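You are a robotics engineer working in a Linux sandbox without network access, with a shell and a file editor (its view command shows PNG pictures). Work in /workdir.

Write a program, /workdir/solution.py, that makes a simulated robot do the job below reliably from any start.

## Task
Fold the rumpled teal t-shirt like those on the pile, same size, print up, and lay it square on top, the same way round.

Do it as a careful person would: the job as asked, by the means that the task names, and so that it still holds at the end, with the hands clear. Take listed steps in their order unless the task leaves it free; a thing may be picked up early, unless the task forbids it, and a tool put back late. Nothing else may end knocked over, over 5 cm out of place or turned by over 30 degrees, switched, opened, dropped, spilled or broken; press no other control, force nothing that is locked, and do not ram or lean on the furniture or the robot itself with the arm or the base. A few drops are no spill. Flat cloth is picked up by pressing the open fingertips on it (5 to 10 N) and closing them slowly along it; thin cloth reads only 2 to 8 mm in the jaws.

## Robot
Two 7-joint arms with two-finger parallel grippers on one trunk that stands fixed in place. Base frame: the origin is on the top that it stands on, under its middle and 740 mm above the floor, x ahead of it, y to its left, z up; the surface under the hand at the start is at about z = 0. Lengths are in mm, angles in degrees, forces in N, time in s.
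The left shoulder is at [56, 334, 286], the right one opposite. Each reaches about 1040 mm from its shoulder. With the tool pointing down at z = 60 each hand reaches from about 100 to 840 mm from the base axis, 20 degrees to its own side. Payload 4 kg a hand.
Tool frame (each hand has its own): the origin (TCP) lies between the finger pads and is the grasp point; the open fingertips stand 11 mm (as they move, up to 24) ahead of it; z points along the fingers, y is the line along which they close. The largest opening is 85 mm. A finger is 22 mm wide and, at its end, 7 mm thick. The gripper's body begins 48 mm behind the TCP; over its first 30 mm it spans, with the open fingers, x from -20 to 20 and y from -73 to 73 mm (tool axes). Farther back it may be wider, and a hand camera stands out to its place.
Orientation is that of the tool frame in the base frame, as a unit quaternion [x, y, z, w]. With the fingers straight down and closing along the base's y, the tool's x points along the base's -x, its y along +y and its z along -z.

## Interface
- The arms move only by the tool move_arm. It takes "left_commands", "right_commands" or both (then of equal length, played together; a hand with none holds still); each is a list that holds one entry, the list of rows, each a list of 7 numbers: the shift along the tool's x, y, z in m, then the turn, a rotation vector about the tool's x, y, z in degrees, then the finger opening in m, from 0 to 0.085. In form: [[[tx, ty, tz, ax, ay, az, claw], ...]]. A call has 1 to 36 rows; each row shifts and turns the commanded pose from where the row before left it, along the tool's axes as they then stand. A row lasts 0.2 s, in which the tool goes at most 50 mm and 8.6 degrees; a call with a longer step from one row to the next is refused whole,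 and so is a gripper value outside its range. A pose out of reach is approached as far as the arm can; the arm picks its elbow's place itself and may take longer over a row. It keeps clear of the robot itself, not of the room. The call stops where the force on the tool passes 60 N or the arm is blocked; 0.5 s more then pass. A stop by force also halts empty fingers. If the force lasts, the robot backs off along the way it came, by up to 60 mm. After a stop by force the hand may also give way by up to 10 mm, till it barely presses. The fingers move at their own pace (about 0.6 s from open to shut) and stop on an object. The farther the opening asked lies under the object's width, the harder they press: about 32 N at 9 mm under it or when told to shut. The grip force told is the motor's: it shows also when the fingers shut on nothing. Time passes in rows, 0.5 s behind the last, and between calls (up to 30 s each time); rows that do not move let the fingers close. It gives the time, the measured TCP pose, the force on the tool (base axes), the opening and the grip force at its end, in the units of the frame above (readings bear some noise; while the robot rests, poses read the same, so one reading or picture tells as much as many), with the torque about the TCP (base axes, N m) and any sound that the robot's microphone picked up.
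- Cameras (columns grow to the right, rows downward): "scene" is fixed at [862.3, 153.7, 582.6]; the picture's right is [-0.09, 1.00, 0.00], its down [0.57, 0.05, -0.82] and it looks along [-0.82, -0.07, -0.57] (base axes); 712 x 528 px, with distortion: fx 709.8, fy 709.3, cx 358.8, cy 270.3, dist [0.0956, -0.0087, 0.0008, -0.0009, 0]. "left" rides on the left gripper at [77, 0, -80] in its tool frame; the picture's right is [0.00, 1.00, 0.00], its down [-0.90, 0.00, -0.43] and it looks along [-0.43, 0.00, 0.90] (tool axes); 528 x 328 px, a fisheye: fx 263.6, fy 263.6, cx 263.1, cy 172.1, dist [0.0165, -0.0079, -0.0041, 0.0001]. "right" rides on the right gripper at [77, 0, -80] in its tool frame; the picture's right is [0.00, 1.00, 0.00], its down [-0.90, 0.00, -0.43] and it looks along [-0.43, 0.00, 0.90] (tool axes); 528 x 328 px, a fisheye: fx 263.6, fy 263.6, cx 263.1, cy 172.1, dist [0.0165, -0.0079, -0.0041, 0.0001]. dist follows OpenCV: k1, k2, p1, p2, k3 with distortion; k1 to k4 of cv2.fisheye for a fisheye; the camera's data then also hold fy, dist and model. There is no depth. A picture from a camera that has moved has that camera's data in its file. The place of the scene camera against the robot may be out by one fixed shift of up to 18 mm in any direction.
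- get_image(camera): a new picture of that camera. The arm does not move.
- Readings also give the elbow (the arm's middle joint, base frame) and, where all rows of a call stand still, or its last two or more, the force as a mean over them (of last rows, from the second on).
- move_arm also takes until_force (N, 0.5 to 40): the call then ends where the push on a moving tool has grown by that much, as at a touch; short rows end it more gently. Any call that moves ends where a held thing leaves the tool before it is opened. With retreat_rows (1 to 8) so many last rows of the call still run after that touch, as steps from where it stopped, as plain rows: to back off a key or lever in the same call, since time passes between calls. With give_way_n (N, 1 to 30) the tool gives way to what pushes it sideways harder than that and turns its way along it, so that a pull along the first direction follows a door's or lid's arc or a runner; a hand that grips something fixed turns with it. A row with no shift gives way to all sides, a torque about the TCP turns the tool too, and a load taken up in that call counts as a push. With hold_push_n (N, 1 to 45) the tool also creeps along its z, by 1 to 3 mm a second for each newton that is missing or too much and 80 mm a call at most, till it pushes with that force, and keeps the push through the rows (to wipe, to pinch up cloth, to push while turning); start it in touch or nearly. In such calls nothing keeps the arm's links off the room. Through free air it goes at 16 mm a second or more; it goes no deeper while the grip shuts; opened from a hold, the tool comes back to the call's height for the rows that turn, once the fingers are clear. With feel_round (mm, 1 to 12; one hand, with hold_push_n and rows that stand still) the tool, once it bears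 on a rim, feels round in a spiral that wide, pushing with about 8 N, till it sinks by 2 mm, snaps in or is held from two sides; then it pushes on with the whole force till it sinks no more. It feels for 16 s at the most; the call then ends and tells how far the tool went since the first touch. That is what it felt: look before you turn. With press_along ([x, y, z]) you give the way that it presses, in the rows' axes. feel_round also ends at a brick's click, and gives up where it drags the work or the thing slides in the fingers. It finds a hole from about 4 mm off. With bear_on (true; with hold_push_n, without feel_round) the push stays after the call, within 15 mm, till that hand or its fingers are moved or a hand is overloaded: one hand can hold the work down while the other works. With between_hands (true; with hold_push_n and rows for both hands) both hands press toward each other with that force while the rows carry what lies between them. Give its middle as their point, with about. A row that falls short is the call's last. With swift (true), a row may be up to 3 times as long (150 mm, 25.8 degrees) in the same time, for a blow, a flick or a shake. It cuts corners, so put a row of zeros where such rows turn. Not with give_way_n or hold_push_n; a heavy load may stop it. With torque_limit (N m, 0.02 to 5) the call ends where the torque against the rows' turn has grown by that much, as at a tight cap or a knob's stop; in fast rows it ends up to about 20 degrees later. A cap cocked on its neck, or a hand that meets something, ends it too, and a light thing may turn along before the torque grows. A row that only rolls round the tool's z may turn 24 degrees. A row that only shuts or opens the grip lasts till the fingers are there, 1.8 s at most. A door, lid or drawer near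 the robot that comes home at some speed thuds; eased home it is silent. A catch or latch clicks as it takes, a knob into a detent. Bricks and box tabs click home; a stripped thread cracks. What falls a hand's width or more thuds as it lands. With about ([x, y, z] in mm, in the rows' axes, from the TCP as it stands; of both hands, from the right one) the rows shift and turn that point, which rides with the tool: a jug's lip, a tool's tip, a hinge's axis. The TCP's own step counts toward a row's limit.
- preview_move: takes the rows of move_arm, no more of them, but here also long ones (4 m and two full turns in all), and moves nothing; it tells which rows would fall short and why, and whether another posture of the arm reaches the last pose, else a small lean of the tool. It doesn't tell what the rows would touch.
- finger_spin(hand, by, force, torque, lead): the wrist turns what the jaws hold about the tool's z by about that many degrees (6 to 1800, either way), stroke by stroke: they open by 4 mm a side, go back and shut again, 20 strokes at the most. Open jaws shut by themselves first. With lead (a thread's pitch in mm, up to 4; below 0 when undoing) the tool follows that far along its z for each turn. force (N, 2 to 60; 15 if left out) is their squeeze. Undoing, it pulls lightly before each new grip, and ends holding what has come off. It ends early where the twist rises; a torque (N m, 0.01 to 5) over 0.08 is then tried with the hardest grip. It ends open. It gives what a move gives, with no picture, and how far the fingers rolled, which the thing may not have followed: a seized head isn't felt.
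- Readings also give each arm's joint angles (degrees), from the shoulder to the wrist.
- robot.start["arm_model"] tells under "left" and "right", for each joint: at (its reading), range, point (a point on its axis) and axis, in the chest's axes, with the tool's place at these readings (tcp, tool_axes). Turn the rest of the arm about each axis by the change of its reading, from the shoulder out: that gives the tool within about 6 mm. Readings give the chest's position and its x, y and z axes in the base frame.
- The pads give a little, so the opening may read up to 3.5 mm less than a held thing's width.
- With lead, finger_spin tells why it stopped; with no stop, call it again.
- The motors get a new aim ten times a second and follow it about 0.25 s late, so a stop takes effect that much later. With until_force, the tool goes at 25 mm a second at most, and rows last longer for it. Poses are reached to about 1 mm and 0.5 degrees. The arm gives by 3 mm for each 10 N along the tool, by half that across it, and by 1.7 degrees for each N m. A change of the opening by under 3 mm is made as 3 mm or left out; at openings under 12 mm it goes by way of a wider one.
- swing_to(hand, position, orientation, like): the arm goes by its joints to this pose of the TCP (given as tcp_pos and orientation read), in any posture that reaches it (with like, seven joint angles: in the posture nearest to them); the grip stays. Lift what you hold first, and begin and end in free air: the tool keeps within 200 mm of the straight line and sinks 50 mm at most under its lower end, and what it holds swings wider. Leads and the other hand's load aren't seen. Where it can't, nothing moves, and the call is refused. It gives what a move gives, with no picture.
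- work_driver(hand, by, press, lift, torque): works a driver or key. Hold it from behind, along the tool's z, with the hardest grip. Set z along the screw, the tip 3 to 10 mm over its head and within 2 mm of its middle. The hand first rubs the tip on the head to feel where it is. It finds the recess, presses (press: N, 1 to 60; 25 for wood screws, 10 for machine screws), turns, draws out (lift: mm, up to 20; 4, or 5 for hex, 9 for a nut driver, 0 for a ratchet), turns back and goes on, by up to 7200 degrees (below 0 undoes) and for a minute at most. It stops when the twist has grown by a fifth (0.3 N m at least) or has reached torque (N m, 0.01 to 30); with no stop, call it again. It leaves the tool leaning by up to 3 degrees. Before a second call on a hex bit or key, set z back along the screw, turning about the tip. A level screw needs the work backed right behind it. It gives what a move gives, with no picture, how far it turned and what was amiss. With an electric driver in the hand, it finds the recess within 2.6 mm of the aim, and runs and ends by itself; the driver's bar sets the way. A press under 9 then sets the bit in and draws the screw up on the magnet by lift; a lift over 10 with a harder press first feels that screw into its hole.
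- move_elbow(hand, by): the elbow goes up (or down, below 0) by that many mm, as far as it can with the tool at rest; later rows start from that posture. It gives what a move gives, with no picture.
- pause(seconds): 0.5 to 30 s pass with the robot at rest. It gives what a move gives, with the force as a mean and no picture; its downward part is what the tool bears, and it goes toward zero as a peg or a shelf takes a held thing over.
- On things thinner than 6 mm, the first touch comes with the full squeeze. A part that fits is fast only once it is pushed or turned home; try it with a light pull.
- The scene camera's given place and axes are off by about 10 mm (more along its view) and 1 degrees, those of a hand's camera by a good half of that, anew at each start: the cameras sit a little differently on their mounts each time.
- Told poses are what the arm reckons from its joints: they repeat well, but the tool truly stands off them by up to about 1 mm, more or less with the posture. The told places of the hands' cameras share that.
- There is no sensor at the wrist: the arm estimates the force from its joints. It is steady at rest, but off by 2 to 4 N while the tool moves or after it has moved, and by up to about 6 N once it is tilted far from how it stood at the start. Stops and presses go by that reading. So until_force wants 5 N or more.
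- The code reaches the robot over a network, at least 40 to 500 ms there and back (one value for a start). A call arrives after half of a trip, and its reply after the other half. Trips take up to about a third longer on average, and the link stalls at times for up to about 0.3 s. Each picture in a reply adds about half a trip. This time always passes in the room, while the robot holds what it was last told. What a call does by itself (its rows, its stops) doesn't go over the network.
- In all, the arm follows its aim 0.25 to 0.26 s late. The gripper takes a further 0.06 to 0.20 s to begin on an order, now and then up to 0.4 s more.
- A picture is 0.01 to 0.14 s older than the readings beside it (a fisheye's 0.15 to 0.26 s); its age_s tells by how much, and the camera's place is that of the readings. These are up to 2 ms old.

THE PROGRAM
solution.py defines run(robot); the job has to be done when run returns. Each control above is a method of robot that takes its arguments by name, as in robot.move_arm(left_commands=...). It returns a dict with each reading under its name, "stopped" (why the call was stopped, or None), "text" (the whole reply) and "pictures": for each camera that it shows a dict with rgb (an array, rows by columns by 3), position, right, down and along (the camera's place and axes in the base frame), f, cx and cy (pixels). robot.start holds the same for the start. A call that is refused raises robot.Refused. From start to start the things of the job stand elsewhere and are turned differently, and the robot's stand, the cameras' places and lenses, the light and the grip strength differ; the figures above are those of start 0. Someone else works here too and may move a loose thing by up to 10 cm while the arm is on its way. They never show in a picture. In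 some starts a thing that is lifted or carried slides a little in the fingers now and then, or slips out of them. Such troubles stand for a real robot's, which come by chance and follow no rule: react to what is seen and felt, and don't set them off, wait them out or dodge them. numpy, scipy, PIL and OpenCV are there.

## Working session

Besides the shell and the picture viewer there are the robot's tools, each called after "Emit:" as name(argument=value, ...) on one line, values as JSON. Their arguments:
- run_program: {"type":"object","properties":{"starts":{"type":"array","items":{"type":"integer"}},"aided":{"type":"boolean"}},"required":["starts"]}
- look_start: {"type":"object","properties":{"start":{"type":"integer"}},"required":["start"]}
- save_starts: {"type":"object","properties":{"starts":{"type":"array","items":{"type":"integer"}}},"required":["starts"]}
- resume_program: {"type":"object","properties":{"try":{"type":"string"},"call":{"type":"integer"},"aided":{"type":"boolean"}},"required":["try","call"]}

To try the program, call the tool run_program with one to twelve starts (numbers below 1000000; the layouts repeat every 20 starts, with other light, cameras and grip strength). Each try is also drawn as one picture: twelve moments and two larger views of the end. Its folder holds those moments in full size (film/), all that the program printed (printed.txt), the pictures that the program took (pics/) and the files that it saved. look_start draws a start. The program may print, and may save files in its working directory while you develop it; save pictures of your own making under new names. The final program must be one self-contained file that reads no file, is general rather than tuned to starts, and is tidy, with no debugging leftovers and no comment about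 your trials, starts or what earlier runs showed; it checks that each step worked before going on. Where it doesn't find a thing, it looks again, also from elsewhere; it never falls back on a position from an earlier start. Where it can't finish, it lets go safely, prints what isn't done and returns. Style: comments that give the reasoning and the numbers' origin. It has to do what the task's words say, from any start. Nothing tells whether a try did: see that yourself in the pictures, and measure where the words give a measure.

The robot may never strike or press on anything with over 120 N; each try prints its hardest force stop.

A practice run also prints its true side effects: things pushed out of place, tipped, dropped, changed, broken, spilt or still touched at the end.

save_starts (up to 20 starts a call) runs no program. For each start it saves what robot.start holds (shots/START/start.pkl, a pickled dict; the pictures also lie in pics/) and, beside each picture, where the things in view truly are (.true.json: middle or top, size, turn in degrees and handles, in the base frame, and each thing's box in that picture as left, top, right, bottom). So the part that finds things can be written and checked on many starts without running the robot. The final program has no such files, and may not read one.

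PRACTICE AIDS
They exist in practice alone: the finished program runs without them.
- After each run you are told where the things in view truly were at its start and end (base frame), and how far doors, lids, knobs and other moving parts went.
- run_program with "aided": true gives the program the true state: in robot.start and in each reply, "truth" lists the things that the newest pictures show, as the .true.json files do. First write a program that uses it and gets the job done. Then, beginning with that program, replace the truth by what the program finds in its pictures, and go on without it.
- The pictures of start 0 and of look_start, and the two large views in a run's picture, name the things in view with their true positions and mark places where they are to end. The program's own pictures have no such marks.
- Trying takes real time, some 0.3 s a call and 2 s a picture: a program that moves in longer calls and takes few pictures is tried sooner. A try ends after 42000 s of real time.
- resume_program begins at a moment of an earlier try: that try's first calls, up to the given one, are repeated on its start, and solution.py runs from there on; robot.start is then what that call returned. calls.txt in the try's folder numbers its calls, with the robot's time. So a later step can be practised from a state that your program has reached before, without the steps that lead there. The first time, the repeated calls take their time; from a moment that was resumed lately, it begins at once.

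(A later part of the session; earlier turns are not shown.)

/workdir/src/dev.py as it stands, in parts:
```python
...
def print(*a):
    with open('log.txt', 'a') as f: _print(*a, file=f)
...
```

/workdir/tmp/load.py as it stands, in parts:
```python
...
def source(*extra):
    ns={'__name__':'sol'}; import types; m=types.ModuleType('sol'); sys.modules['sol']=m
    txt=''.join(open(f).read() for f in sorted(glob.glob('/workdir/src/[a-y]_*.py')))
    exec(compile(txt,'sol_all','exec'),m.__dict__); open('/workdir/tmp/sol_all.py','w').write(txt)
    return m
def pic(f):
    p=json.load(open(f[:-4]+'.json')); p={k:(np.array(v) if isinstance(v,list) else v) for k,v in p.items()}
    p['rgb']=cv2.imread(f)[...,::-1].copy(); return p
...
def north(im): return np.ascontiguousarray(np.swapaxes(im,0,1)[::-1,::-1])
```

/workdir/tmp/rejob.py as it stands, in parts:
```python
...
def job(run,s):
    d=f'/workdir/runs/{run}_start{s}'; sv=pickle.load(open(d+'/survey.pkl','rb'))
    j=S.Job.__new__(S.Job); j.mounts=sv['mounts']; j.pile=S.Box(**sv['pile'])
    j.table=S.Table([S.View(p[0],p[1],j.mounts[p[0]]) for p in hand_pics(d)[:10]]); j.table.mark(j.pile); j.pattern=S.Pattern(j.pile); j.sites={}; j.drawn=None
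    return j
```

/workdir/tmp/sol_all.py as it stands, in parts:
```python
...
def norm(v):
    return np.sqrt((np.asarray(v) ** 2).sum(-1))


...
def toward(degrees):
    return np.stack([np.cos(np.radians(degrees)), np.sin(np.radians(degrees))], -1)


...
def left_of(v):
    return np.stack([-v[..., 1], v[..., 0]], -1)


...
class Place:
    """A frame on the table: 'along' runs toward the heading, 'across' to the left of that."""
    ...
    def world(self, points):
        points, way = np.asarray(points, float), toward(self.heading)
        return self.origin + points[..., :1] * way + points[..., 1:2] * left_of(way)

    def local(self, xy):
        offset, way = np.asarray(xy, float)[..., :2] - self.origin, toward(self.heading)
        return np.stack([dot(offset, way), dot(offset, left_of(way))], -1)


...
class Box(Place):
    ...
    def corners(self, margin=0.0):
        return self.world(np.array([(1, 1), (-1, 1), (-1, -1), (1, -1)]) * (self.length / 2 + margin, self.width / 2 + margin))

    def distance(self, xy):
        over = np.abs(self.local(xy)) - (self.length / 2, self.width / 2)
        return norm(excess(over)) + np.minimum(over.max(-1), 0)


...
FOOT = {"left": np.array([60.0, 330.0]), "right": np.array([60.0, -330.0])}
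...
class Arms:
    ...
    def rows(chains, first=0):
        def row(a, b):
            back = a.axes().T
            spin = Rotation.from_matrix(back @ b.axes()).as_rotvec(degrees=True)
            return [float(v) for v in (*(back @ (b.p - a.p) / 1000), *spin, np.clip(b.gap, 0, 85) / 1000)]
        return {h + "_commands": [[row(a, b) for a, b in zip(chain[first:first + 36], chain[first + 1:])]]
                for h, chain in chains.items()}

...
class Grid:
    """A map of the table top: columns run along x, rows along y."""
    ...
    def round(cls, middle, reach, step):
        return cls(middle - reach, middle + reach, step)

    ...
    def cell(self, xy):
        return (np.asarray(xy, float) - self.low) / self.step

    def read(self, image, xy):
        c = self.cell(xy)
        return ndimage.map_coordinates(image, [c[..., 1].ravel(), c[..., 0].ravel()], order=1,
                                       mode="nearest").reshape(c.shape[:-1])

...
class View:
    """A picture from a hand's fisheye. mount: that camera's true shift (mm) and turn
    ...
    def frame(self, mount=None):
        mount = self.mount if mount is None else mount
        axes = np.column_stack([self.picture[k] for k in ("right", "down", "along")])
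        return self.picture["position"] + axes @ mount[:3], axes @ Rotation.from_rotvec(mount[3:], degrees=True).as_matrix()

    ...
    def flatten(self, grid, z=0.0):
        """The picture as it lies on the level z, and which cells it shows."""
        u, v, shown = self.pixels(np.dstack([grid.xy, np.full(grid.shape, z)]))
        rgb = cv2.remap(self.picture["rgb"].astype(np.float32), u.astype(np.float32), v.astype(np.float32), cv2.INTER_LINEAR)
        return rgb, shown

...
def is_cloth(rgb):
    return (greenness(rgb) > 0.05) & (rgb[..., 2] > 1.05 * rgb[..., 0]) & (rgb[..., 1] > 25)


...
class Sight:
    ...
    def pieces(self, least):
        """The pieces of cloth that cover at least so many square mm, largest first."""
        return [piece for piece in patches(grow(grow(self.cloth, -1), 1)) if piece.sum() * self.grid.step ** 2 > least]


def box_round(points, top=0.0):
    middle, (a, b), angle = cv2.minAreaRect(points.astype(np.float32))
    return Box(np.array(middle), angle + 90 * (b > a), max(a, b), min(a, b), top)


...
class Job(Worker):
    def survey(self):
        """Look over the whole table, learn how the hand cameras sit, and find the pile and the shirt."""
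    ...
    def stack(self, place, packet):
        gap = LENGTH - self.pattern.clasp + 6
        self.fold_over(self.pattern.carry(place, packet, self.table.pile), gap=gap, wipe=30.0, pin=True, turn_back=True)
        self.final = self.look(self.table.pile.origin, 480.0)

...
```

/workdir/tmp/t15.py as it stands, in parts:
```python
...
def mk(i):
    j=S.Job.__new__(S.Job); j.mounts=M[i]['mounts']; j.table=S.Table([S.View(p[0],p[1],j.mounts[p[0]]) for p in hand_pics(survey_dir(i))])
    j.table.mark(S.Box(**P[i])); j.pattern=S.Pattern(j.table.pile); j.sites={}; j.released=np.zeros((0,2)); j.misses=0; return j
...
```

View /workdir/tmp/a.png

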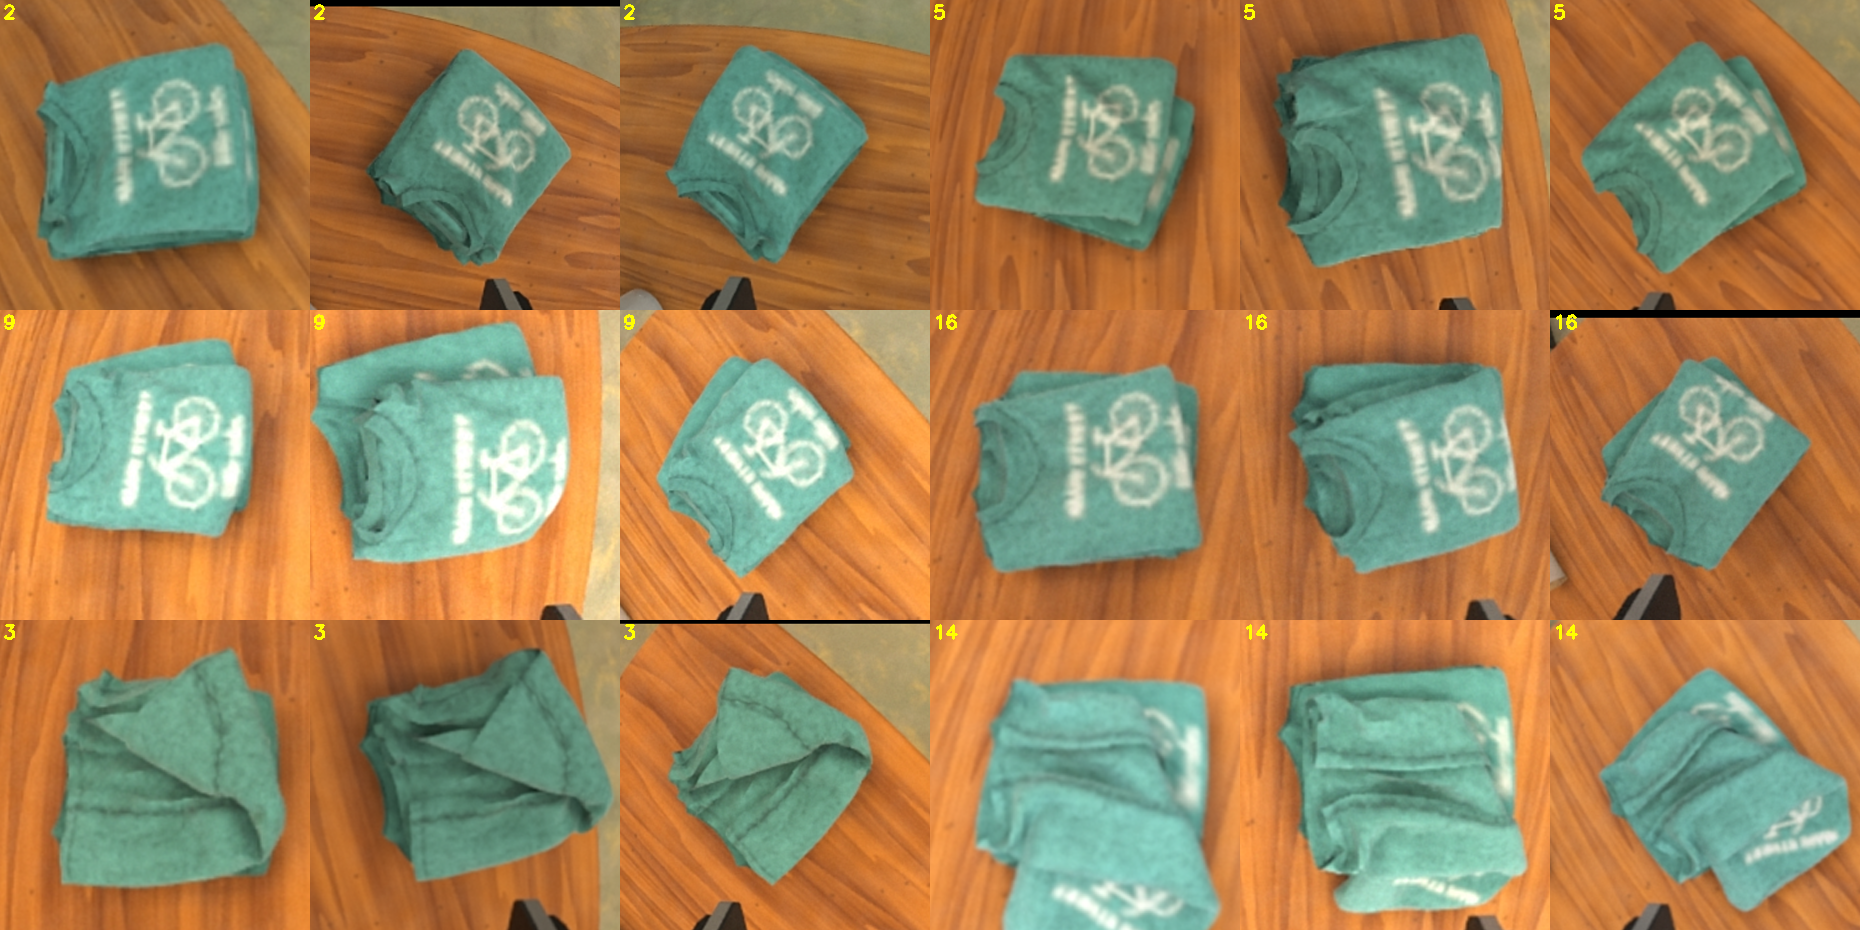

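```bash
cd /workdir; export OMP_NUM_THREADS=1; for s in 2 5 9 16 3 14; do echo "== $s"; grep SURVEY runs/015_start$s/log.txt | cut -c1-150; tac runs/015_start$s/log.txt | awk '/HANDLE/{print; exit} {print}' | tac | head -8 | sed -E 's/ q\[[^]]*\]//g; s/ real=[0-9]+//' | cut -c1-200; done; python3 - <<'E'
import glob,cv2,numpy as np
ims=[]
for s in (2,5,9,16,3,14):
    fs=sorted(glob.glob(f'/workdir/runs/015_start{s}/o[0-8][0-9].png'))
    a=[cv2.imread(f) for f in fs[-2:]]
    a=[cv2.resize(a[0][50:390,50:390],(310,310),interpolation=cv2.INTER_CUBIC),cv2.resize(a[1][110:330,110:330],(310,310),interpolation=cv2.INTER_CUBIC)]
    cv2.putText(a[0],str(s),(3,18),0,0.6,(0,255,255),2)
    ims.append(np.vstack(a))
cv2.imwrite('/workdir/tmp/a.png',np.hstack(ims))
E
```

```text
== 2
SURVEY Box(origin=array([362.9, 128.6]), heading=153.03429412841797, length=221.7405548095703, width=183.76742553710938, top=56.0) [ 375.3 -255. ] {'l
HANDLE fold_over call 478 0.7 0.2 {'left': ([391.0, -185.0], [344.0, 211.0, 76.0]), 'right': ([324.0, -298.0], [284.0, 93.0, 76.0])}
  #479 move_arm t=1436.9 | l [422,-199,71] F[-1,0,0] w65.9/0 | r [353,-313,70] F[2,0,2] w65.9/0
  #480 move_arm t=1439.9 | l [395,-185,33] F[2,-2,9] w8.3/29 | r [330,-296,31] F[5,-3,15] w7.7/23
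  #481 move_arm t=1444.3 | l [496,133,274] F[-2,-2,0] w8.3/28 | r [440,13,276] F[1,0,1] w7.0/21
  #482 move_arm t=1446.8 | l [344,210,102] F[-1,-2,6] w8.3/28 | r [288,91,102] F[1,-1,5] w7.0/21
  #483 move_arm t=1448.4 | l [344,209,100] F[-2,0,6] w8.3/28 | r [288,91,100] F[2,-2,6] w7.0/21 stopped in row 5 (left hand): the force on the tool changed by as much as was asked; the commanded pose 
  #484 move_arm t=1451.6 | l [345,212,259] F[-1,0,0] w65.9/0 | r [289,91,258] F[-1,0,1] w65.6/0
  #485 swing_to t=1461.8 | r [351,-70,371] F[0,0,2] w65.6/0
== 5
SURVEY Box(origin=array([531.4, 166.9]), heading=117.75855445861816, length=223.208984375, width=183.7369384765625, top=56.0) [348.  -13.8] {'left': a
HANDLE fold_over call 172 1.2 0.1 {'right': ([352.0, -145.0], [566.0, 225.0, 76.0]), 'left': ([224.0, -175.0], [449.0, 164.0, 76.0])}
  #173 move_arm t=565.1 | l [232,-209,70] F[0,0,0] w68.4/0 | r [365,-178,70] F[0,-1,2] w69.2/0
  #174 move_arm t=568.5 | l [225,-180,31] F[3,-2,13] w8.0/7 | r [359,-146,32] F[1,-6,16] w7.6/42
  #175 move_arm t=572.4 | l [516,30,255] F[2,-1,0] w4.9/43 | r [638,80,259] F[1,-2,1] w7.2/39
  #176 move_arm t=574.5 | l [445,165,102] F[2,0,2] w4.9/43 | r [567,221,103] F[0,-1,7] w7.2/39
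  #177 move_arm t=576.6 | l [446,165,99] F[2,1,5] w4.9/42 | r [566,221,101] F[0,-2,4] w7.2/39 stopped in row 6 (left hand): the force on the tool changed by as much as was asked; the commanded pose no
  #178 move_arm t=579.1 | l [409,219,135] F[2,-2,0] w68.8/0 | r [537,273,109] F[1,-1,0] w68.4/0 right hand out of reach, approached as far as the arm can: row 6 (row 6: joint 4 at its end (1 is at the
  #179 move_arm t=582.4 | l [409,218,161] F[2,0,0] w40.7/0 | r [534,271,137] F[0,0,2] w40.3/0 right hand out of reach, approached as far as the arm can: row 2 (row 2: joint 4 at its end (1 is at the s
== 9
SURVEY Box(origin=array([591.5, 294.5]), heading=128.36748886108398, length=220.41488647460938, width=184.103759765625, top=58.0) [283.1  22.5] {'left
HANDLE fold_over call 540 1.1 0.1 {'left': ([251.0, -47.0], [611.0, 379.0, 78.0]), 'right': ([162.0, 50.0], [507.0, 297.0, 78.0])}
  #541 move_arm t=1754.5 | l [232,-72,71] F[-1,-2,1] w63.3/0 | r [136,32,71] F[0,1,0] w63.3/0
  #542 move_arm t=1757.6 | l [254,-53,29] F[-4,-3,9] w5.1/12 | r [158,53,32] F[-2,-4,17] w8.0/19
  #543 move_arm t=1763.2 | l [715,248,272] F[0,-2,0] w4.0/20 | r [606,162,274] F[2,-1,1] w6.5/15
  #544 move_arm t=1765.7 | l [613,380,105] F[-2,-3,2] w4.4/20 | r [504,293,106] F[1,1,4] w6.5/16
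  #545 move_arm t=1768.2 | l [613,381,99] F[-2,-1,4] w4.4/20 | r [505,294,102] F[2,1,6] w6.5/15 stopped in row 9 (left hand): the force on the tool changed by as much as was asked; the commanded pose 
  #546 move_arm t=1770.8 | l [574,430,137] F[0,-2,0] w62.9/0 | r [466,339,100] F[2,-1,2] w63.3/0 right hand out of reach, approached as far as the arm can: row 6 (row 6: joint 4 at its end (1 is at th
  #547 move_arm t=1772.8 | l [573,429,161] F[0,-1,-1] w40.1/0 | r [465,338,121] F[0,-2,0] w40.5/0 right hand out of reach, approached as far as the arm can: row 2 (row 2: joint 4 at its end (1 is at t
== 16
SURVEY Box(origin=array([502.1, 332.5]), heading=148.73626708984375, length=220.71835327148438, width=184.9088592529297, top=56.0) [305.6  18.9] {'lef
HANDLE fold_over call 261 2.7 0.6 {'left': ([240.0, 163.0], [492.0, 416.0, 76.0]), 'right': ([366.0, 124.0], [423.0, 303.0, 76.0])}
  #262 move_arm t=907.0 | l [252,191,70] F[0,0,2] w63.1/0 | r [383,153,72] F[0,1,1] w64.0/0
  #263 move_arm t=910.2 | l [244,163,32] F[2,6,20] w7.9/9 | r [376,124,33] F[1,3,7] w6.8/16
  #264 move_arm t=915.1 | l [638,327,272] F[-1,-1,1] w4.8/45 | r [568,207,275] F[1,1,0] w4.8/44
  #265 move_arm t=917.8 | l [492,415,103] F[2,-1,5] w4.8/45 | r [426,298,104] F[1,1,2] w4.8/45
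  #266 move_arm t=919.8 | l [493,416,101] F[0,0,5] w4.8/45 | r [426,298,100] F[1,1,3] w4.8/45 stopped in row 6 (left hand): the force on the tool changed by as much as was asked; the commanded pose no
  #267 move_arm t=922.6 | l [490,415,259] F[-1,-1,1] w63.6/0 | r [426,296,262] F[0,-1,0] w63.6/0
  #268 swing_to t=932.0 | r [490,134,372] F[1,1,0] w63.6/0
== 3
SURVEY Box(origin=array([598. , 192.1]), heading=133.72697067260742, length=221.69395446777344, width=181.68154907226562, top=54.0) [285.3 -40.8] {'le
HANDLE fold_over call 264 4.0 0.4 {'left': ([173.0, 13.0], [606.0, 282.0, 74.0]), 'right': ([254.0, 118.0], [511.0, 191.0, 74.0])}
  #265 move_arm t=826.4 | l [144,32,71] F[-1,0,0] w65.9/0 | r [232,140,71] F[-1,0,0] w65.3/0
  #266 move_arm t=829.5 | l [169,10,30] F[-5,2,15] w6.7/10 | r [257,123,33] F[-5,1,15] w2.9/40
  #267 move_arm t=836.4 | l [727,156,273] F[0,0,-2] w3.8/39 | r [632,59,276] F[-1,0,-1] w2.6/40
  #268 move_arm t=838.9 | l [606,282,101] F[1,0,2] w3.8/40 | r [513,183,100] F[-1,0,0] w2.6/40
  #269 move_arm t=840.9 | l [607,283,98] F[1,0,4] w3.8/40 | r [513,183,95] F[-2,0,1] w2.6/40 stopped in row 6 (left hand): the force on the tool changed by as much as was asked; the commanded pose now
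  #270 move_arm t=843.5 | l [607,282,257] F[0,-1,-1] w65.6/0 | r [513,183,259] F[-1,0,-1] w65.6/0
  #271 swing_to t=852.6 | r [578,-7,372] F[-1,0,-4] w65.6/0
== 14
SURVEY Box(origin=array([506.5, 336.4]), heading=143.74615859985352, length=206.68157958984375, width=180.23146057128906, top=68.0) [325.4  59.6] {'le
HANDLE fold_over call 208 2.9 0.3 {'left': ([298.0, 227.0], [486.0, 430.0, 88.0]), 'right': ([415.0, 166.0], [408.0, 324.0, 88.0])}
  #209 move_arm t=649.7 | l [309,241,71] F[0,-2,0] w35.2/0 | r [430,179,72] F[-1,0,-3] w35.5/0
  #210 move_arm t=652.5 | l [301,227,31] F[1,3,19] w3.2/42 | r [424,166,32] F[2,2,7] w3.2/27
  #211 move_arm t=656.9 | l [632,322,295] F[0,-1,0] w3.2/42 | r [555,208,297] F[-2,-1,-2] w2.7/42
  #212 move_arm t=659.6 | l [487,431,113] F[-1,-1,-1] w3.2/42 | r [412,316,113] F[-1,1,-1] w2.7/42
  #213 move_arm t=662.6 | l [487,431,96] F[0,0,4] w3.2/42 | r [412,316,98] F[-2,1,0] w2.7/42
  #214 move_arm t=665.3 | l [486,430,273] F[0,-2,0] w35.2/0 | r [410,314,274] F[-1,-1,0] w35.2/0
  #215 swing_to t=674.6 | r [494,138,371] F[-2,0,-2] w35.2/0
```

View /workdir/tmp/a.png

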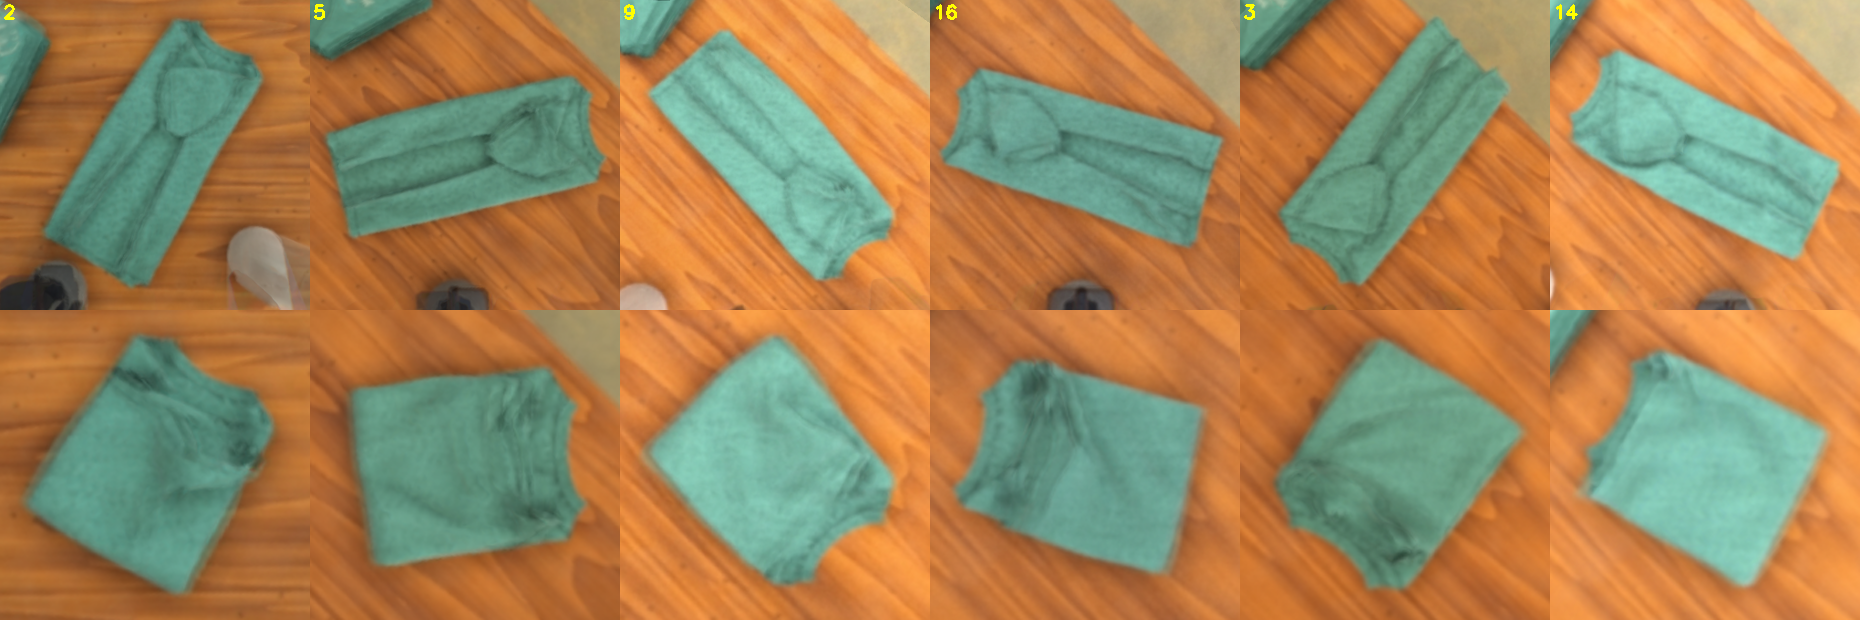

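```bash
cd /workdir; export OMP_NUM_THREADS=1; cat tmp/load.py; python3 - <<'E'
import pickle
p=pickle.load(open('/workdir/tmp/piles.pkl','rb')); print(type(p)); print(p[2] if not isinstance(p,dict) else p[2])
o=pickle.load(open('/workdir/runs/015_start2/o01.pkl','rb')); print(o['truth'])
E
tail -3 runs/015_start2/log.txt | cut -c1-400; ls runs/015_start2/pics | head; cat runs/015_start2/printed.txt | head -20 | cut -c1-300
```

```text
import glob, json, os, sys, pickle, cv2, numpy as np
def source(*extra):
    ns={'__name__':'sol'}; import types; m=types.ModuleType('sol'); sys.modules['sol']=m
    txt=''.join(open(f).read() for f in sorted(glob.glob('/workdir/src/[a-y]_*.py')))
    exec(compile(txt,'sol_all','exec'),m.__dict__); open('/workdir/tmp/sol_all.py','w').write(txt)
    return m
def pic(f):
    p=json.load(open(f[:-4]+'.json')); p={k:(np.array(v) if isinstance(v,list) else v) for k,v in p.items()}
    p['rgb']=cv2.imread(f)[...,::-1].copy(); return p
def hand_pics(d):
    return [(f.split('_')[-1][:-4],pic(f),f) for f in sorted(glob.glob(d+'/pics/*.png')) if 'scene' not in f and '000_' not in f]
def survey_dir(i): return f'/workdir/runs/{"007" if i<12 else "008"}_start{i}'
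def north(im): return np.ascontiguousarray(np.swapaxes(im,0,1)[::-1,::-1])
<class 'list'>
{'origin': array([362.6519165 , 128.74098206]), 'heading': np.float64(152.6501235961914), 'length': 221.0, 'width': 185.0, 'top': np.float64(56.0)}
{'name': 'toddler t-shirt', 'centre': [371.0, -247.0, 26.0], 'corners': [[394.0, -150.0, 31.0], [242.0, -206.0, 7.0], [386.0, -361.0, 8.0], [487.0, -233.0, 5.0]], 'top_z': 73.0, 'own_corners': [[352.0, -249.0, 1.0], [407.0, -287.0, 1.0], [442.0, -310.0, 5.0], [280.0, -209.0, 1.0]], 'lies_open': 0.24, 'neck': [420.0, -352.0, 1.0]}
  #494 image right {"own_corners":[[255,132,75],[314,216,74],[316,90,83],[343,188,71]],"neck":[281,166,80],"lies_open":0.26,"top_z":106.0}
  #495 swing_to t=1491.4 real=3838 | r [119,-664,380] F[1,0,0] w85.1/0 q[-78,3,3,90,0,87,1]
  #496 swing_to t=1497.0 real=3841 | l [119,665,380] F[1,-1,0] w85.1/0 q[-73,3,8,90,0,87,1]
000_left.json
000_left.png
000_right.json
000_right.png
000_scene.json
000_scene.png
006_left.json
006_left.png
007_right.json
007_right.png
```

```bash
cd /workdir; export OMP_NUM_THREADS=1; ls shots | head -30 | tr '\n' ' '; python3 - <<'E'
import json,glob
d=json.load(open(sorted(glob.glob('/workdir/shots/2/pics/*scene*.true.json')+glob.glob('/workdir/shots/2/*scene*.true.json'))[0]))
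for t in (d if isinstance(d,list) else d.get('things',d)): print(str(t)[:400])
E
```

```text
0 1 10 11 12 13 14 15 16 17 18 19 2 3 4 5 6 7 8 9 {'name': 'toddler t-shirt', 'centre': [371.0, -247.0, 26.0], 'corners': [[394.0, -150.0, 31.0], [242.0, -206.0, 7.0], [386.0, -361.0, 8.0], [487.0, -233.0, 5.0]], 'top_z': 73.0, 'own_corners': [[352.0, -249.0, 1.0], [407.0, -287.0, 1.0], [442.0, -310.0, 5.0], [280.0, -209.0, 1.0]], 'lies_open': 0.24, 'neck': [420.0, -352.0, 1.0], 'box': [300, 317, 473, 479]}
{'name': 'folded toddler t-shirt', 'centre': [364.0, 133.0, 52.0], 'size': [189.0, 229.0, 21.0], 'yaw': 62.0, 'tilt': 0, 'foot_top_z': [42.0, 62.0], 'box': [602, 360, 735, 548]}
{'name': 'folded toddler t-shirt', 'centre': [358.0, 135.0, 31.0], 'size': [189.0, 229.0, 21.0], 'yaw': 63.0, 'tilt': 0, 'foot_top_z': [18.0, 43.0], 'box': [600, 366, 687, 547]}
{'name': 'folded toddler t-shirt', 'centre': [361.0, 128.0, 10.0], 'size': [189.0, 229.0, 21.0], 'yaw': 60.0, 'tilt': 0, 'foot_top_z': [-2.0, 22.0], 'box': [586, 371, 682, 547]}
```

```bash
cd /workdir; export OMP_NUM_THREADS=1; cat > tmp/tp.py <<'E'
# truth of the top pile shirt per layout, and end truth of a run in the pile's frame
import json,glob,re,sys,pickle,numpy as np
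def pile(s):
    for f in sorted(glob.glob(f'/workdir/shots/{s%20}/**/*.true.json',recursive=True)):
        d=json.load(open(f)); d=d if isinstance(d,list) else d['things']
        for t in d:
            if t['name'].startswith('folded') and t['centre'][2]>45: return np.array(t['centre'][:2]),t['yaw']+90
    return None,None
def loc(p,o,h):
    p=np.array(p,float); c,s=np.cos(np.radians(h)),np.sin(np.radians(h)); d=p[...,:2]-o
    return np.round(np.stack([d[...,0]*c+d[...,1]*s,-d[...,0]*s+d[...,1]*c,p[...,2]],-1)).astype(int).tolist()
if __name__=='__main__':
  for s in map(int,sys.argv[2:]):
    d=f'/workdir/runs/{sys.argv[1]}_start{s}'; o,h=pile(s); sv=pickle.load(open(d+'/survey.pkl','rb'))['pile']
    if o is None: print(s,'no truth'); o,h=sv['origin'],sv['heading']
    t=json.loads(re.findall(r'image \w+ (\{.*\})',open(d+'/log.txt').read())[-1])
    print(s,'seen',loc([*sv['origin'],sv['top']],o,h),round((sv['heading']-h+180)%360-180,1),round(sv['length']),round(sv['width']),'| neck',loc(t['neck'],o,h),'corners',loc(t['own_corners'],o,h),t['top_z'])
E
python3 tmp/tp.py 015 0 1 2 3 5 6 8 9 10 13 14 16
```

```text
0 seen [-1, -2, 58] 0.3 221 183 | neck [64, 415, 2] corners [[-355, 588, 3], [-145, 796, 5], [157, 658, 14], [-169, 298, 3]] 19.0
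1 seen [-1, 1, 62] 1.2 215 182 | neck [-27, 501, 2] corners [[-9, 340, 26], [189, 166, 17], [15, 420, 22], [-30, 578, 6]] 43.0
2 seen [-1, 4, 56] 1.0 222 184 | neck [89, 10, 80] corners [[96, 52, 75], [83, -50, 74], [22, 61, 83], [44, -39, 71]] 106.0
3 seen [1, 2, 54] 0.7 222 182 | neck [15, -89, 76] corners [[82, 35, 73], [82, -26, 83], [-56, -27, 111], [15, -35, 71]] 122.0
5 seen [-2, 1, 56] 0.8 223 184 | neck [91, 13, 69] corners [[84, 47, 76], [93, -31, 81], [13, 45, 82], [42, -47, 73]] 116.0
6 seen [-4, -1, 58] 0.9 222 185 | neck [55, 502, 2] corners [[137, 82, 6], [-157, 163, 5], [-196, 465, 4], [286, 393, 7]] 25.0
8 seen [-1, 1, 56] 0.3 224 190 | neck [-144, 559, 2] corners [[116, 197, 6], [-43, 144, 7], [-74, 489, 12], [110, 534, 10]] 21.0
9 seen [-5, 2, 58] -0.6 220 184 | neck [87, 6, 87] corners [[98, 42, 84], [78, -37, 72], [10, 59, 81], [29, -35, 75]] 108.0
10 seen [-2, 1, 58] 0.6 222 185 | neck [313, 455, 2] corners [[246, 7, 3], [4, 142, 7], [56, 501, 2], [485, 263, 9]] 20.0
13 seen [-3, 1, 58] 0.3 220 183 | neck [35, 381, 17] corners [[394, 250, 7], [147, 56, 11], [-67, 187, 8], [246, 524, 16]] 32.0
14 seen [-3, 4, 68] -1.3 207 180 | neck [19, 143, 2] corners [[82, 29, 83], [80, -36, 80], [-43, 149, 14], [33, 100, 5]] 97.0
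16 seen [-1, 1, 56] 0.7 221 185 | neck [80, 2, 70] corners [[95, 55, 75], [82, -38, 73], [15, 44, 75], [18, -30, 72]] 99.0
```

```bash
cd /workdir; export OMP_NUM_THREADS=1; cat > tmp/fin2.py <<'E'
# the last 4 hand pictures, flattened at a level, in the true pile's frame: python3 tmp/fin2.py RUN LEVEL start...
import sys; sys.path.insert(0,'/workdir/tmp')
from load import *
import tp
S=source(); run=sys.argv[1]; z=float(sys.argv[2]); rows=[]
for s in sys.argv[3:]:
    d=f'/workdir/runs/{run}_start{s}'; sv=pickle.load(open(d+'/survey.pkl','rb')); o,h=tp.pile(int(s))
    if o is None: o,h=sv['pile']['origin'],sv['pile']['heading']
    pl=S.Place(o,h); g=S.Grid((-160,-140),(160,140),0.9); g0=S.Grid((-160,-140),(160,140),0.9); g.xy=pl.world(g0.xy)
    fs=[f for f in sorted(glob.glob(d+'/pics/*.png')) if 'scene' not in f][-4:]; row=[]
    for f in fs:
        hd=f.split('_')[-1][:-4]; v=S.View(hd,pic(f),sv['mounts'][hd]); im=v.flatten(g,z)[0][...,::-1].astype(np.uint8).copy()
        cv2.polylines(im,[g0.cell([(114.5,94.5),(-114.5,94.5),(-114.5,-94.5),(114.5,-94.5)]).astype(np.int32)],True,(0,0,255),1)
        im=north(im); c=pl.local(v.frame()[0]); cv2.putText(im,f'{s} {c[0]:.0f},{c[1]:.0f},{v.frame()[0][2]:.0f}',(3,16),0,0.5,(0,255,255),2); row.append(im)
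    rows+=row[:int(os.environ.get('N',4))]
cols=min(len(rows),6)
while len(rows)%cols: rows.append(rows[0]*0)
cv2.imwrite('/workdir/tmp/a.png',np.vstack([np.hstack(rows[i:i+cols]) for i in range(0,len(rows),cols)]))
E
N=3 python3 tmp/fin2.py 015 85 2 5 9 16
```

```text
(no output)
```

View /workdir/tmp/a.png

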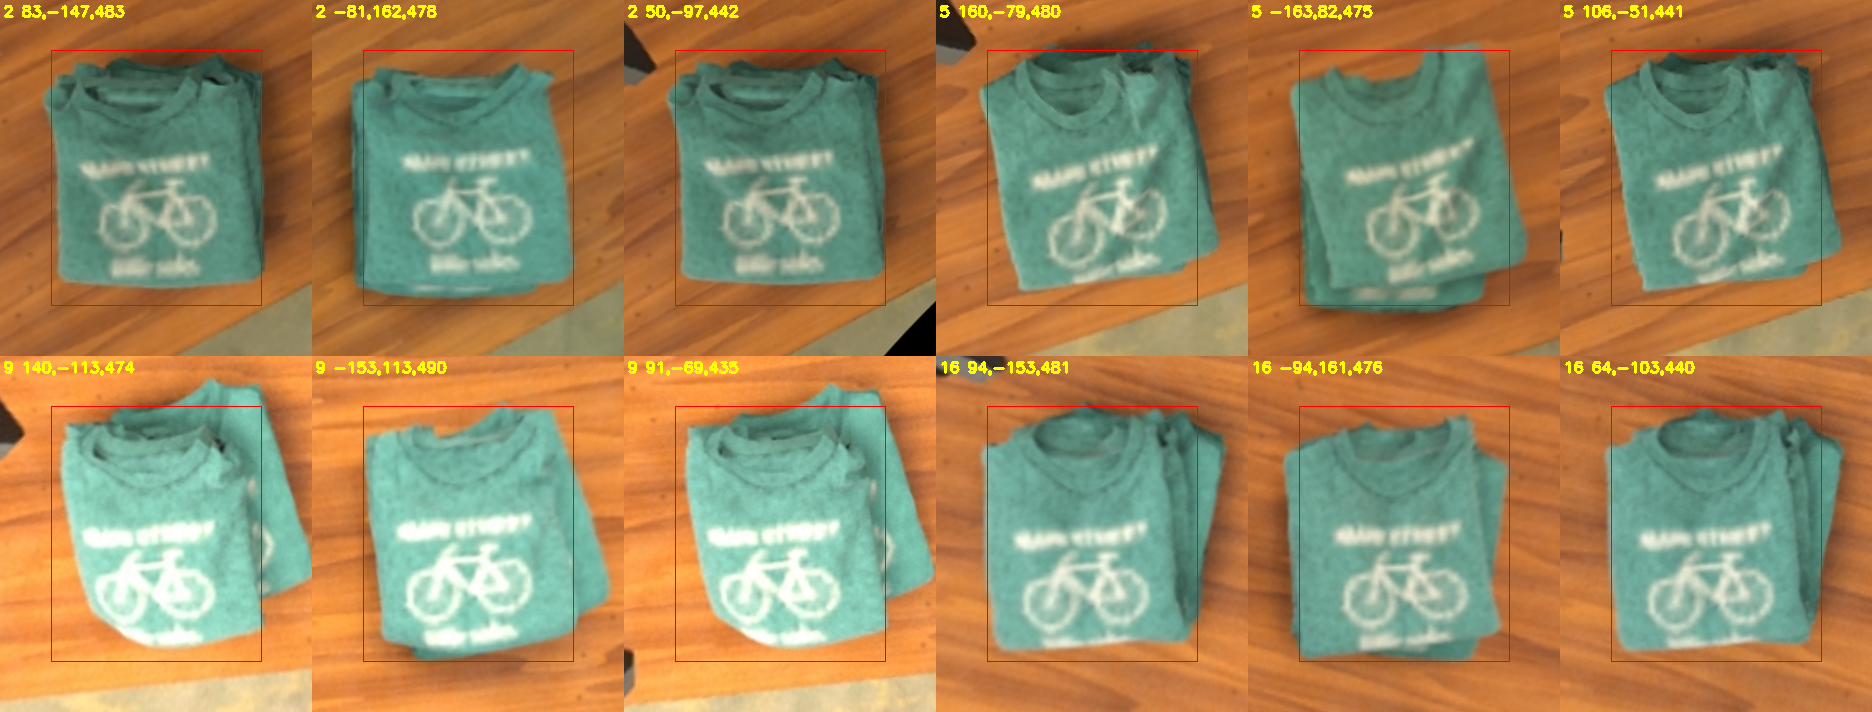

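```bash
cd /workdir; export OMP_NUM_THREADS=1; ls runs/015_start9/pics | grep -c true; ls runs/015_start9 | grep -v '^o[0-9]'; cat > tmp/pv.py <<'E'
# the pile as seen through a run: python3 tmp/pv.py RUN start n
import sys; sys.path.insert(0,'/workdir/tmp')
from load import *
import tp
S=source(); run=sys.argv[1]; rows=[]; n=int(sys.argv[2])
for s in sys.argv[3:]:
    d=f'/workdir/runs/{run}_start{s}'; sv=pickle.load(open(d+'/survey.pkl','rb')); o,h=tp.pile(int(s))
    if o is None: o,h=sv['pile']['origin'],sv['pile']['heading']
    pl=S.Place(o,h); g=S.Grid((-170,-150),(170,150),1.6); g0=S.Grid((-170,-150),(170,150),1.6); g.xy=pl.world(g0.xy)
    fs=[f for f in sorted(glob.glob(d+'/pics/*.png'),key=lambda f:int(os.path.basename(f).split('_')[0])) if 'scene' not in f][12:-4]
    groups=[fs[i:i+4] for i in range(0,len(fs),4)]
    for k in np.linspace(0,len(groups)-1,n).round().astype(int):
        best=None
        for f in groups[k]:
            hd=f.split('_')[-1][:-4]; v=S.View(hd,pic(f),sv['mounts'][hd]); im,sh=v.flatten(g,60.); im[~sh]=0
            sc=S.is_cloth(im).sum()+sh.sum()
            if best is None or sc>best[0]: best=(sc,im)
        im=best[1][...,::-1].astype(np.uint8).copy()
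        cv2.polylines(im,[g0.cell([(114.5,94.5),(-114.5,94.5),(-114.5,-94.5),(114.5,-94.5)]).astype(np.int32)],True,(0,0,255),1)
        im=north(im); cv2.putText(im,f'{s}:{k+1}',(3,16),0,0.5,(0,255,255),2); rows.append(im)
cv2.imwrite('/workdir/tmp/a.png',np.vstack([np.hstack(rows[i:i+n]) for i in range(0,len(rows),n)]))
E
python3 tmp/pv.py 015 10 9 16 5 2
```

```text
0
calls.txt
film
film.png
log.txt
pics
printed.txt
solution.py
survey.pkl
```

View /workdir/tmp/a.png

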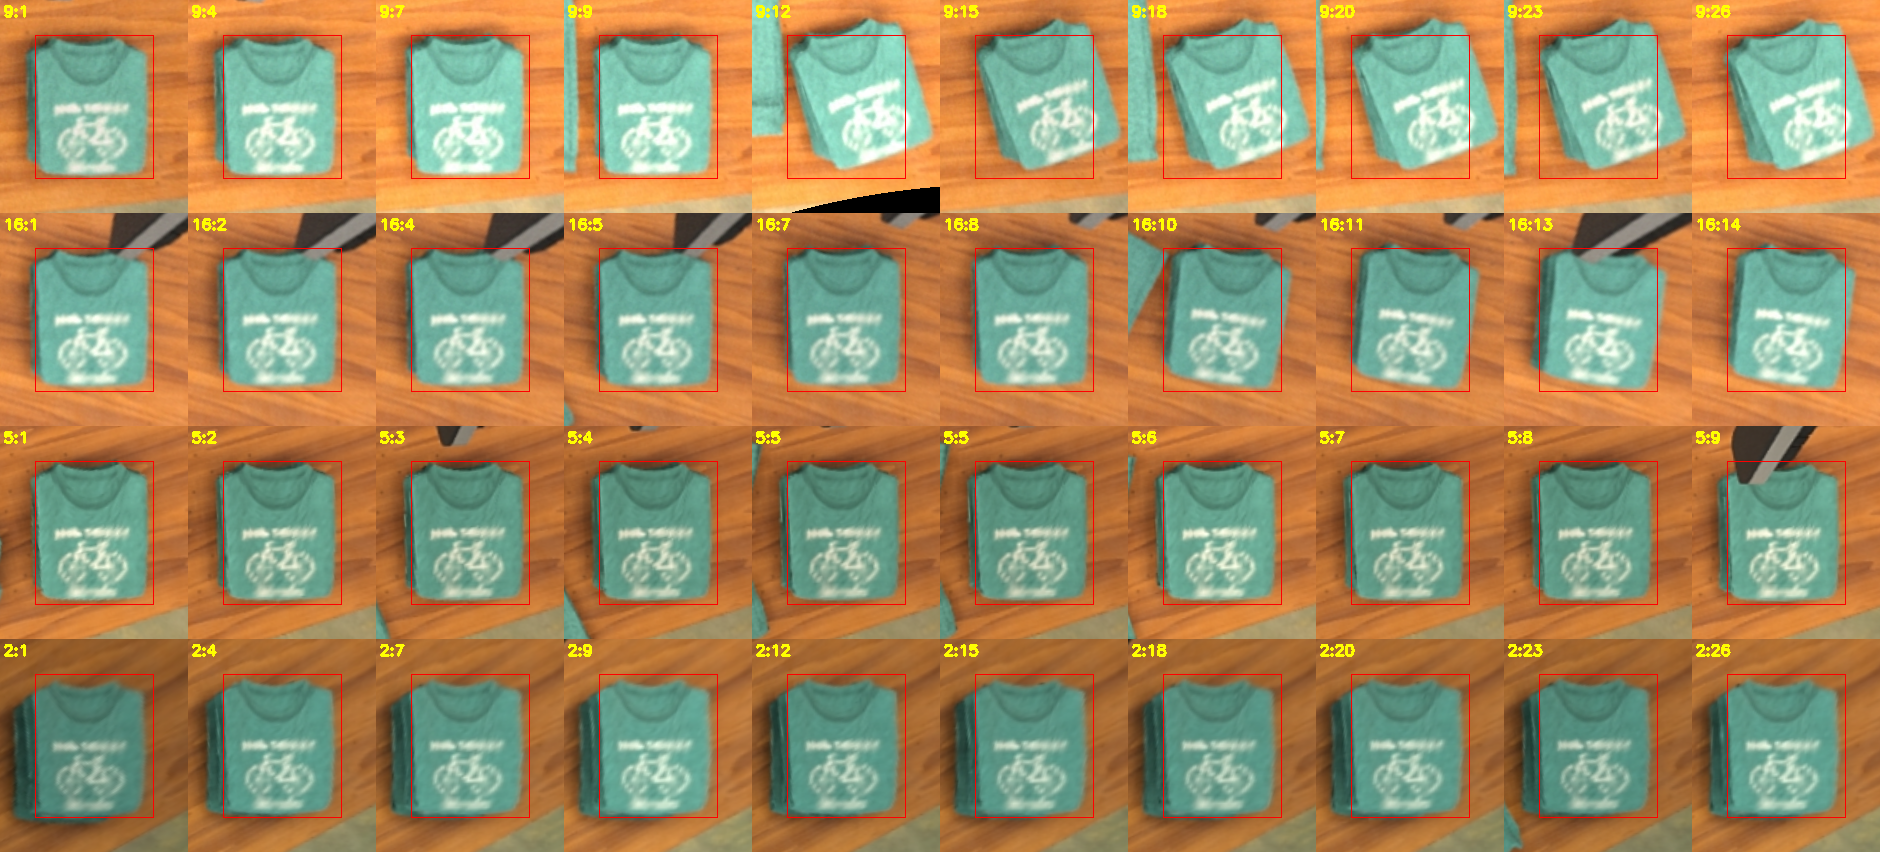

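```bash
cd /workdir; export OMP_NUM_THREADS=1; python3 - <<'E'
import re,sys,numpy as np
sys.path.insert(0,'/workdir/tmp'); import tp
for s,a,b in ((9,173,178),(16,156,162),(16,174,178)):
    o,h=tp.pile(s); print('==',s)
    for l in open(f'/workdir/runs/015_start{s}/log.txt'):
        m=re.match(r'  #(\d+) move_arm',l)
        if m and a<=int(m[1])<=b:
            print(m[1],[(k,tp.loc(eval(p),o,h),f,w) for k,p,f,w in re.findall(r'\| (\w) (\[.*?\]) F(\[.*?\]) (w\S+)',l)])
E
```

```text
== 9
174 [('l', [137, 135, 70], '[0,0,1]', 'w32.5/0'), ('r', [-88, 130, 70], '[1,-1,0]', 'w32.5/0')]
175 [('l', [135, 149, 26], '[1,1,6]', 'w3.6/19'), ('r', [-87, 144, 27], '[3,-1,7]', 'w2.1/17')]
176 [('l', [137, 115, 35], '[-1,-1,1]', 'w3.6/20'), ('r', [-87, 109, 34], '[0,-1,1]', 'w2.1/16')]
177 [('l', [137, 74, 34], '[-1,-1,0]', 'w31.5/0'), ('r', [-87, 74, 35], '[0,-2,3]', 'w31.9/0')]
178 [('l', [138, 75, 109], '[0,0,0]', 'w40.5/0'), ('r', [-86, 76, 71], '[0,0,2]', 'w40.1/0')]
== 16
157 [('l', [-142, 529, 70], '[0,-1,0]', 'w31.6/0'), ('r', [-119, 258, 72], '[1,0,-1]', 'w32.4/0')]
158 [('l', [-129, 535, 27], '[2,0,5]', 'w2.4/9'), ('r', [-108, 266, 29], '[3,2,5]', 'w2.9/19')]
159 [('l', [-330, 264, 439], '[-3,-1,2]', 'w2.9/9'), ('r', [-229, 542, 535], '[-1,1,0]', 'w2.4/18')]
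160 [('l', [78, 94, 32], '[-1,0,1]', 'w2.9/9'), ('r', [268, 330, 34], '[2,0,1]', 'w2.4/18')]
161 [('l', [80, 95, 194], '[0,0,0]', 'w31.9/0'), ('r', [265, 331, 193], '[0,0,0]', 'w31.9/0')]
== 16
175 [('l', [-133, 499, 71], '[0,-1,0]', 'w31.6/0'), ('r', [-149, 243, 71], '[2,1,1]', 'w32.4/0')]
176 [('l', [-122, 490, 28], '[0,-2,4]', 'w0.0/36'), ('r', [-135, 239, 28], '[2,-1,3]', 'w2.9/45')]
177 [('l', [-119, 489, 186], '[-1,0,0]', 'w40.0/0'), ('r', [-134, 239, 184], '[0,0,0]', 'w39.6/0')]
```

```bash
cd /workdir; export OMP_NUM_THREADS=1; cat tmp/t15.py; cat tmp/rejob.py
```

```text
# tables for all layouts, with sites
import sys; sys.path.insert(0,'/workdir/tmp')
from load import *; import time
from multiprocessing import Pool
S=source(); np.set_printoptions(precision=0,suppress=True,legacy='1.25')
M=pickle.load(open('/workdir/tmp/mounts.pkl','rb')); P=pickle.load(open('/workdir/tmp/piles.pkl','rb'))
def mk(i):
    j=S.Job.__new__(S.Job); j.mounts=M[i]['mounts']; j.table=S.Table([S.View(p[0],p[1],j.mounts[p[0]]) for p in hand_pics(survey_dir(i))])
    j.table.mark(S.Box(**P[i])); j.pattern=S.Pattern(j.table.pile); j.sites={}; j.released=np.zeros((0,2)); j.misses=0; return j
def one(i):
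    j=mk(i); T=j.table; g=T.grid; im=np.dstack([(T.room(g.xy)>0)*120]*3).astype(np.uint8); im[T.from_fixtures<0]=(255,0,0); out=f'{i}'; t=time.time()
    for side,col in ((1,(0,255,0)),(-1,(0,128,255))):
        ss=j.good_sites(side); out+=f' | {len(ss)}'
        for c,site in ss[:1]:
            cv2.polylines(im,[g.cell(site.world(S.OUTLINE)).astype(np.int32)],True,col,1); out+=f' {c:.0f} {site.origin} {site.heading:.0f} {j.sites[(*site.origin,site.heading)]:.0f}'
    c,p=next(S.spreads(T,np.array([0,1.]),np.zeros(2))); cv2.polylines(im,[g.cell(p.world([(0,220),(0,-220),(-290,0)])).astype(np.int32)],True,(255,255,0),1); out+=f' | spread {c:.0f}'
    c,p=next(S.lanes(T,np.array([350,0.]))); cv2.polylines(im,[g.cell(p.world([(-30,15),(0,0),(-480,0)])).astype(np.int32)],False,(255,0,255),1); out+=f' lane {c:.0f} t {time.time()-t:.0f}'
    im=north(im[110:490,160:450]); cv2.putText(im,str(i),(5,35),0,1.0,(0,255,255),2); return im,out
if __name__=='__main__':
    R=Pool(2).map(one,[int(a) for a in sys.argv[1:]] or range(20),1); print('\n'.join(r[1] for r in R)); ims=[r[0] for r in R]
    while len(ims)%5: ims.append(ims[0]*0)
    cv2.imwrite('/workdir/tmp/a.png',np.vstack([np.hstack(ims[r:r+5]) for r in range(0,len(ims),5)]))
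from looks import *
def job(run,s):
    d=f'/workdir/runs/{run}_start{s}'; sv=pickle.load(open(d+'/survey.pkl','rb'))
    j=S.Job.__new__(S.Job); j.mounts=sv['mounts']; j.pile=S.Box(**sv['pile'])
    j.table=S.Table([S.View(p[0],p[1],j.mounts[p[0]]) for p in hand_pics(d)[:10]]); j.table.mark(j.pile); j.pattern=S.Pattern(j.pile); j.sites={}; j.drawn=None
    return j
```

```bash
cd /workdir; export OMP_NUM_THREADS=1; cat > tmp/t16.py <<'E'
# layout maps in the table's frame
import sys; sys.path.insert(0,'/workdir/tmp')
from t15 import *
def one(i):
    j=mk(i); T=j.table; g=T.grid
    box=S.box_round(g.xy[T.from_edge>0]); h=box.heading
    if S.left_of(S.toward(h))@(box.origin)<0: h+=180
    pl=S.Place(box.origin,h); g0=S.Grid((-720,-420),(720,370),3.0); xy=pl.world(g0.xy)
    im=np.dstack([(g.read(T.from_edge,xy)>0)*90]*3).astype(np.uint8)
    for hh,ch in (('left',1),('right',2)):
        d=S.norm(xy-S.FOOT[hh]); im[...,ch]+=(((d>260)&(d<760))*50).astype(np.uint8)
    im[g.read(T.from_fixtures,xy)<0]=(255,0,0)
    c=lambda p:g0.cell(pl.local(p)).astype(np.int32)
    cv2.fillPoly(im,[c(T.pile.corners())],(200,200,0)); cv2.line(im,c(T.pile.origin),c(T.pile.world((110,0))),(0,0,0),2)
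    for p,r,_ in S.POSTS: cv2.circle(im,c(p),int(r/3),(255,255,255),-1)
    cv2.circle(im,c(T.pieces[0].mean(0) if T.pile.distance(T.pieces[0].mean(0))>0 else T.pieces[1].mean(0)),30,(0,200,200),1)
    if i==0: cv2.polylines(im,[g0.cell(S.OUTLINE+(-690,100)).astype(np.int32)],True,(255,255,255),1)
    im=np.ascontiguousarray(im[::-1]); cv2.putText(im,str(i),(5,255),0,0.8,(0,255,255),2)
    pickle.dump(dict(T=vars(T)|{'grid':None,'pile':None},box=vars(box)),open(f'/workdir/tmp/tab{i}.pkl','wb')) if 0 else None
    return im
if __name__=='__main__':
    ims=Pool(2).map(one,range(20),1)
    cv2.imwrite('/workdir/tmp/a.png',np.vstack([np.hstack(ims[r:r+4]) for r in range(0,20,4)]))
E
python3 tmp/t16.py
```

```text
(no output)
```

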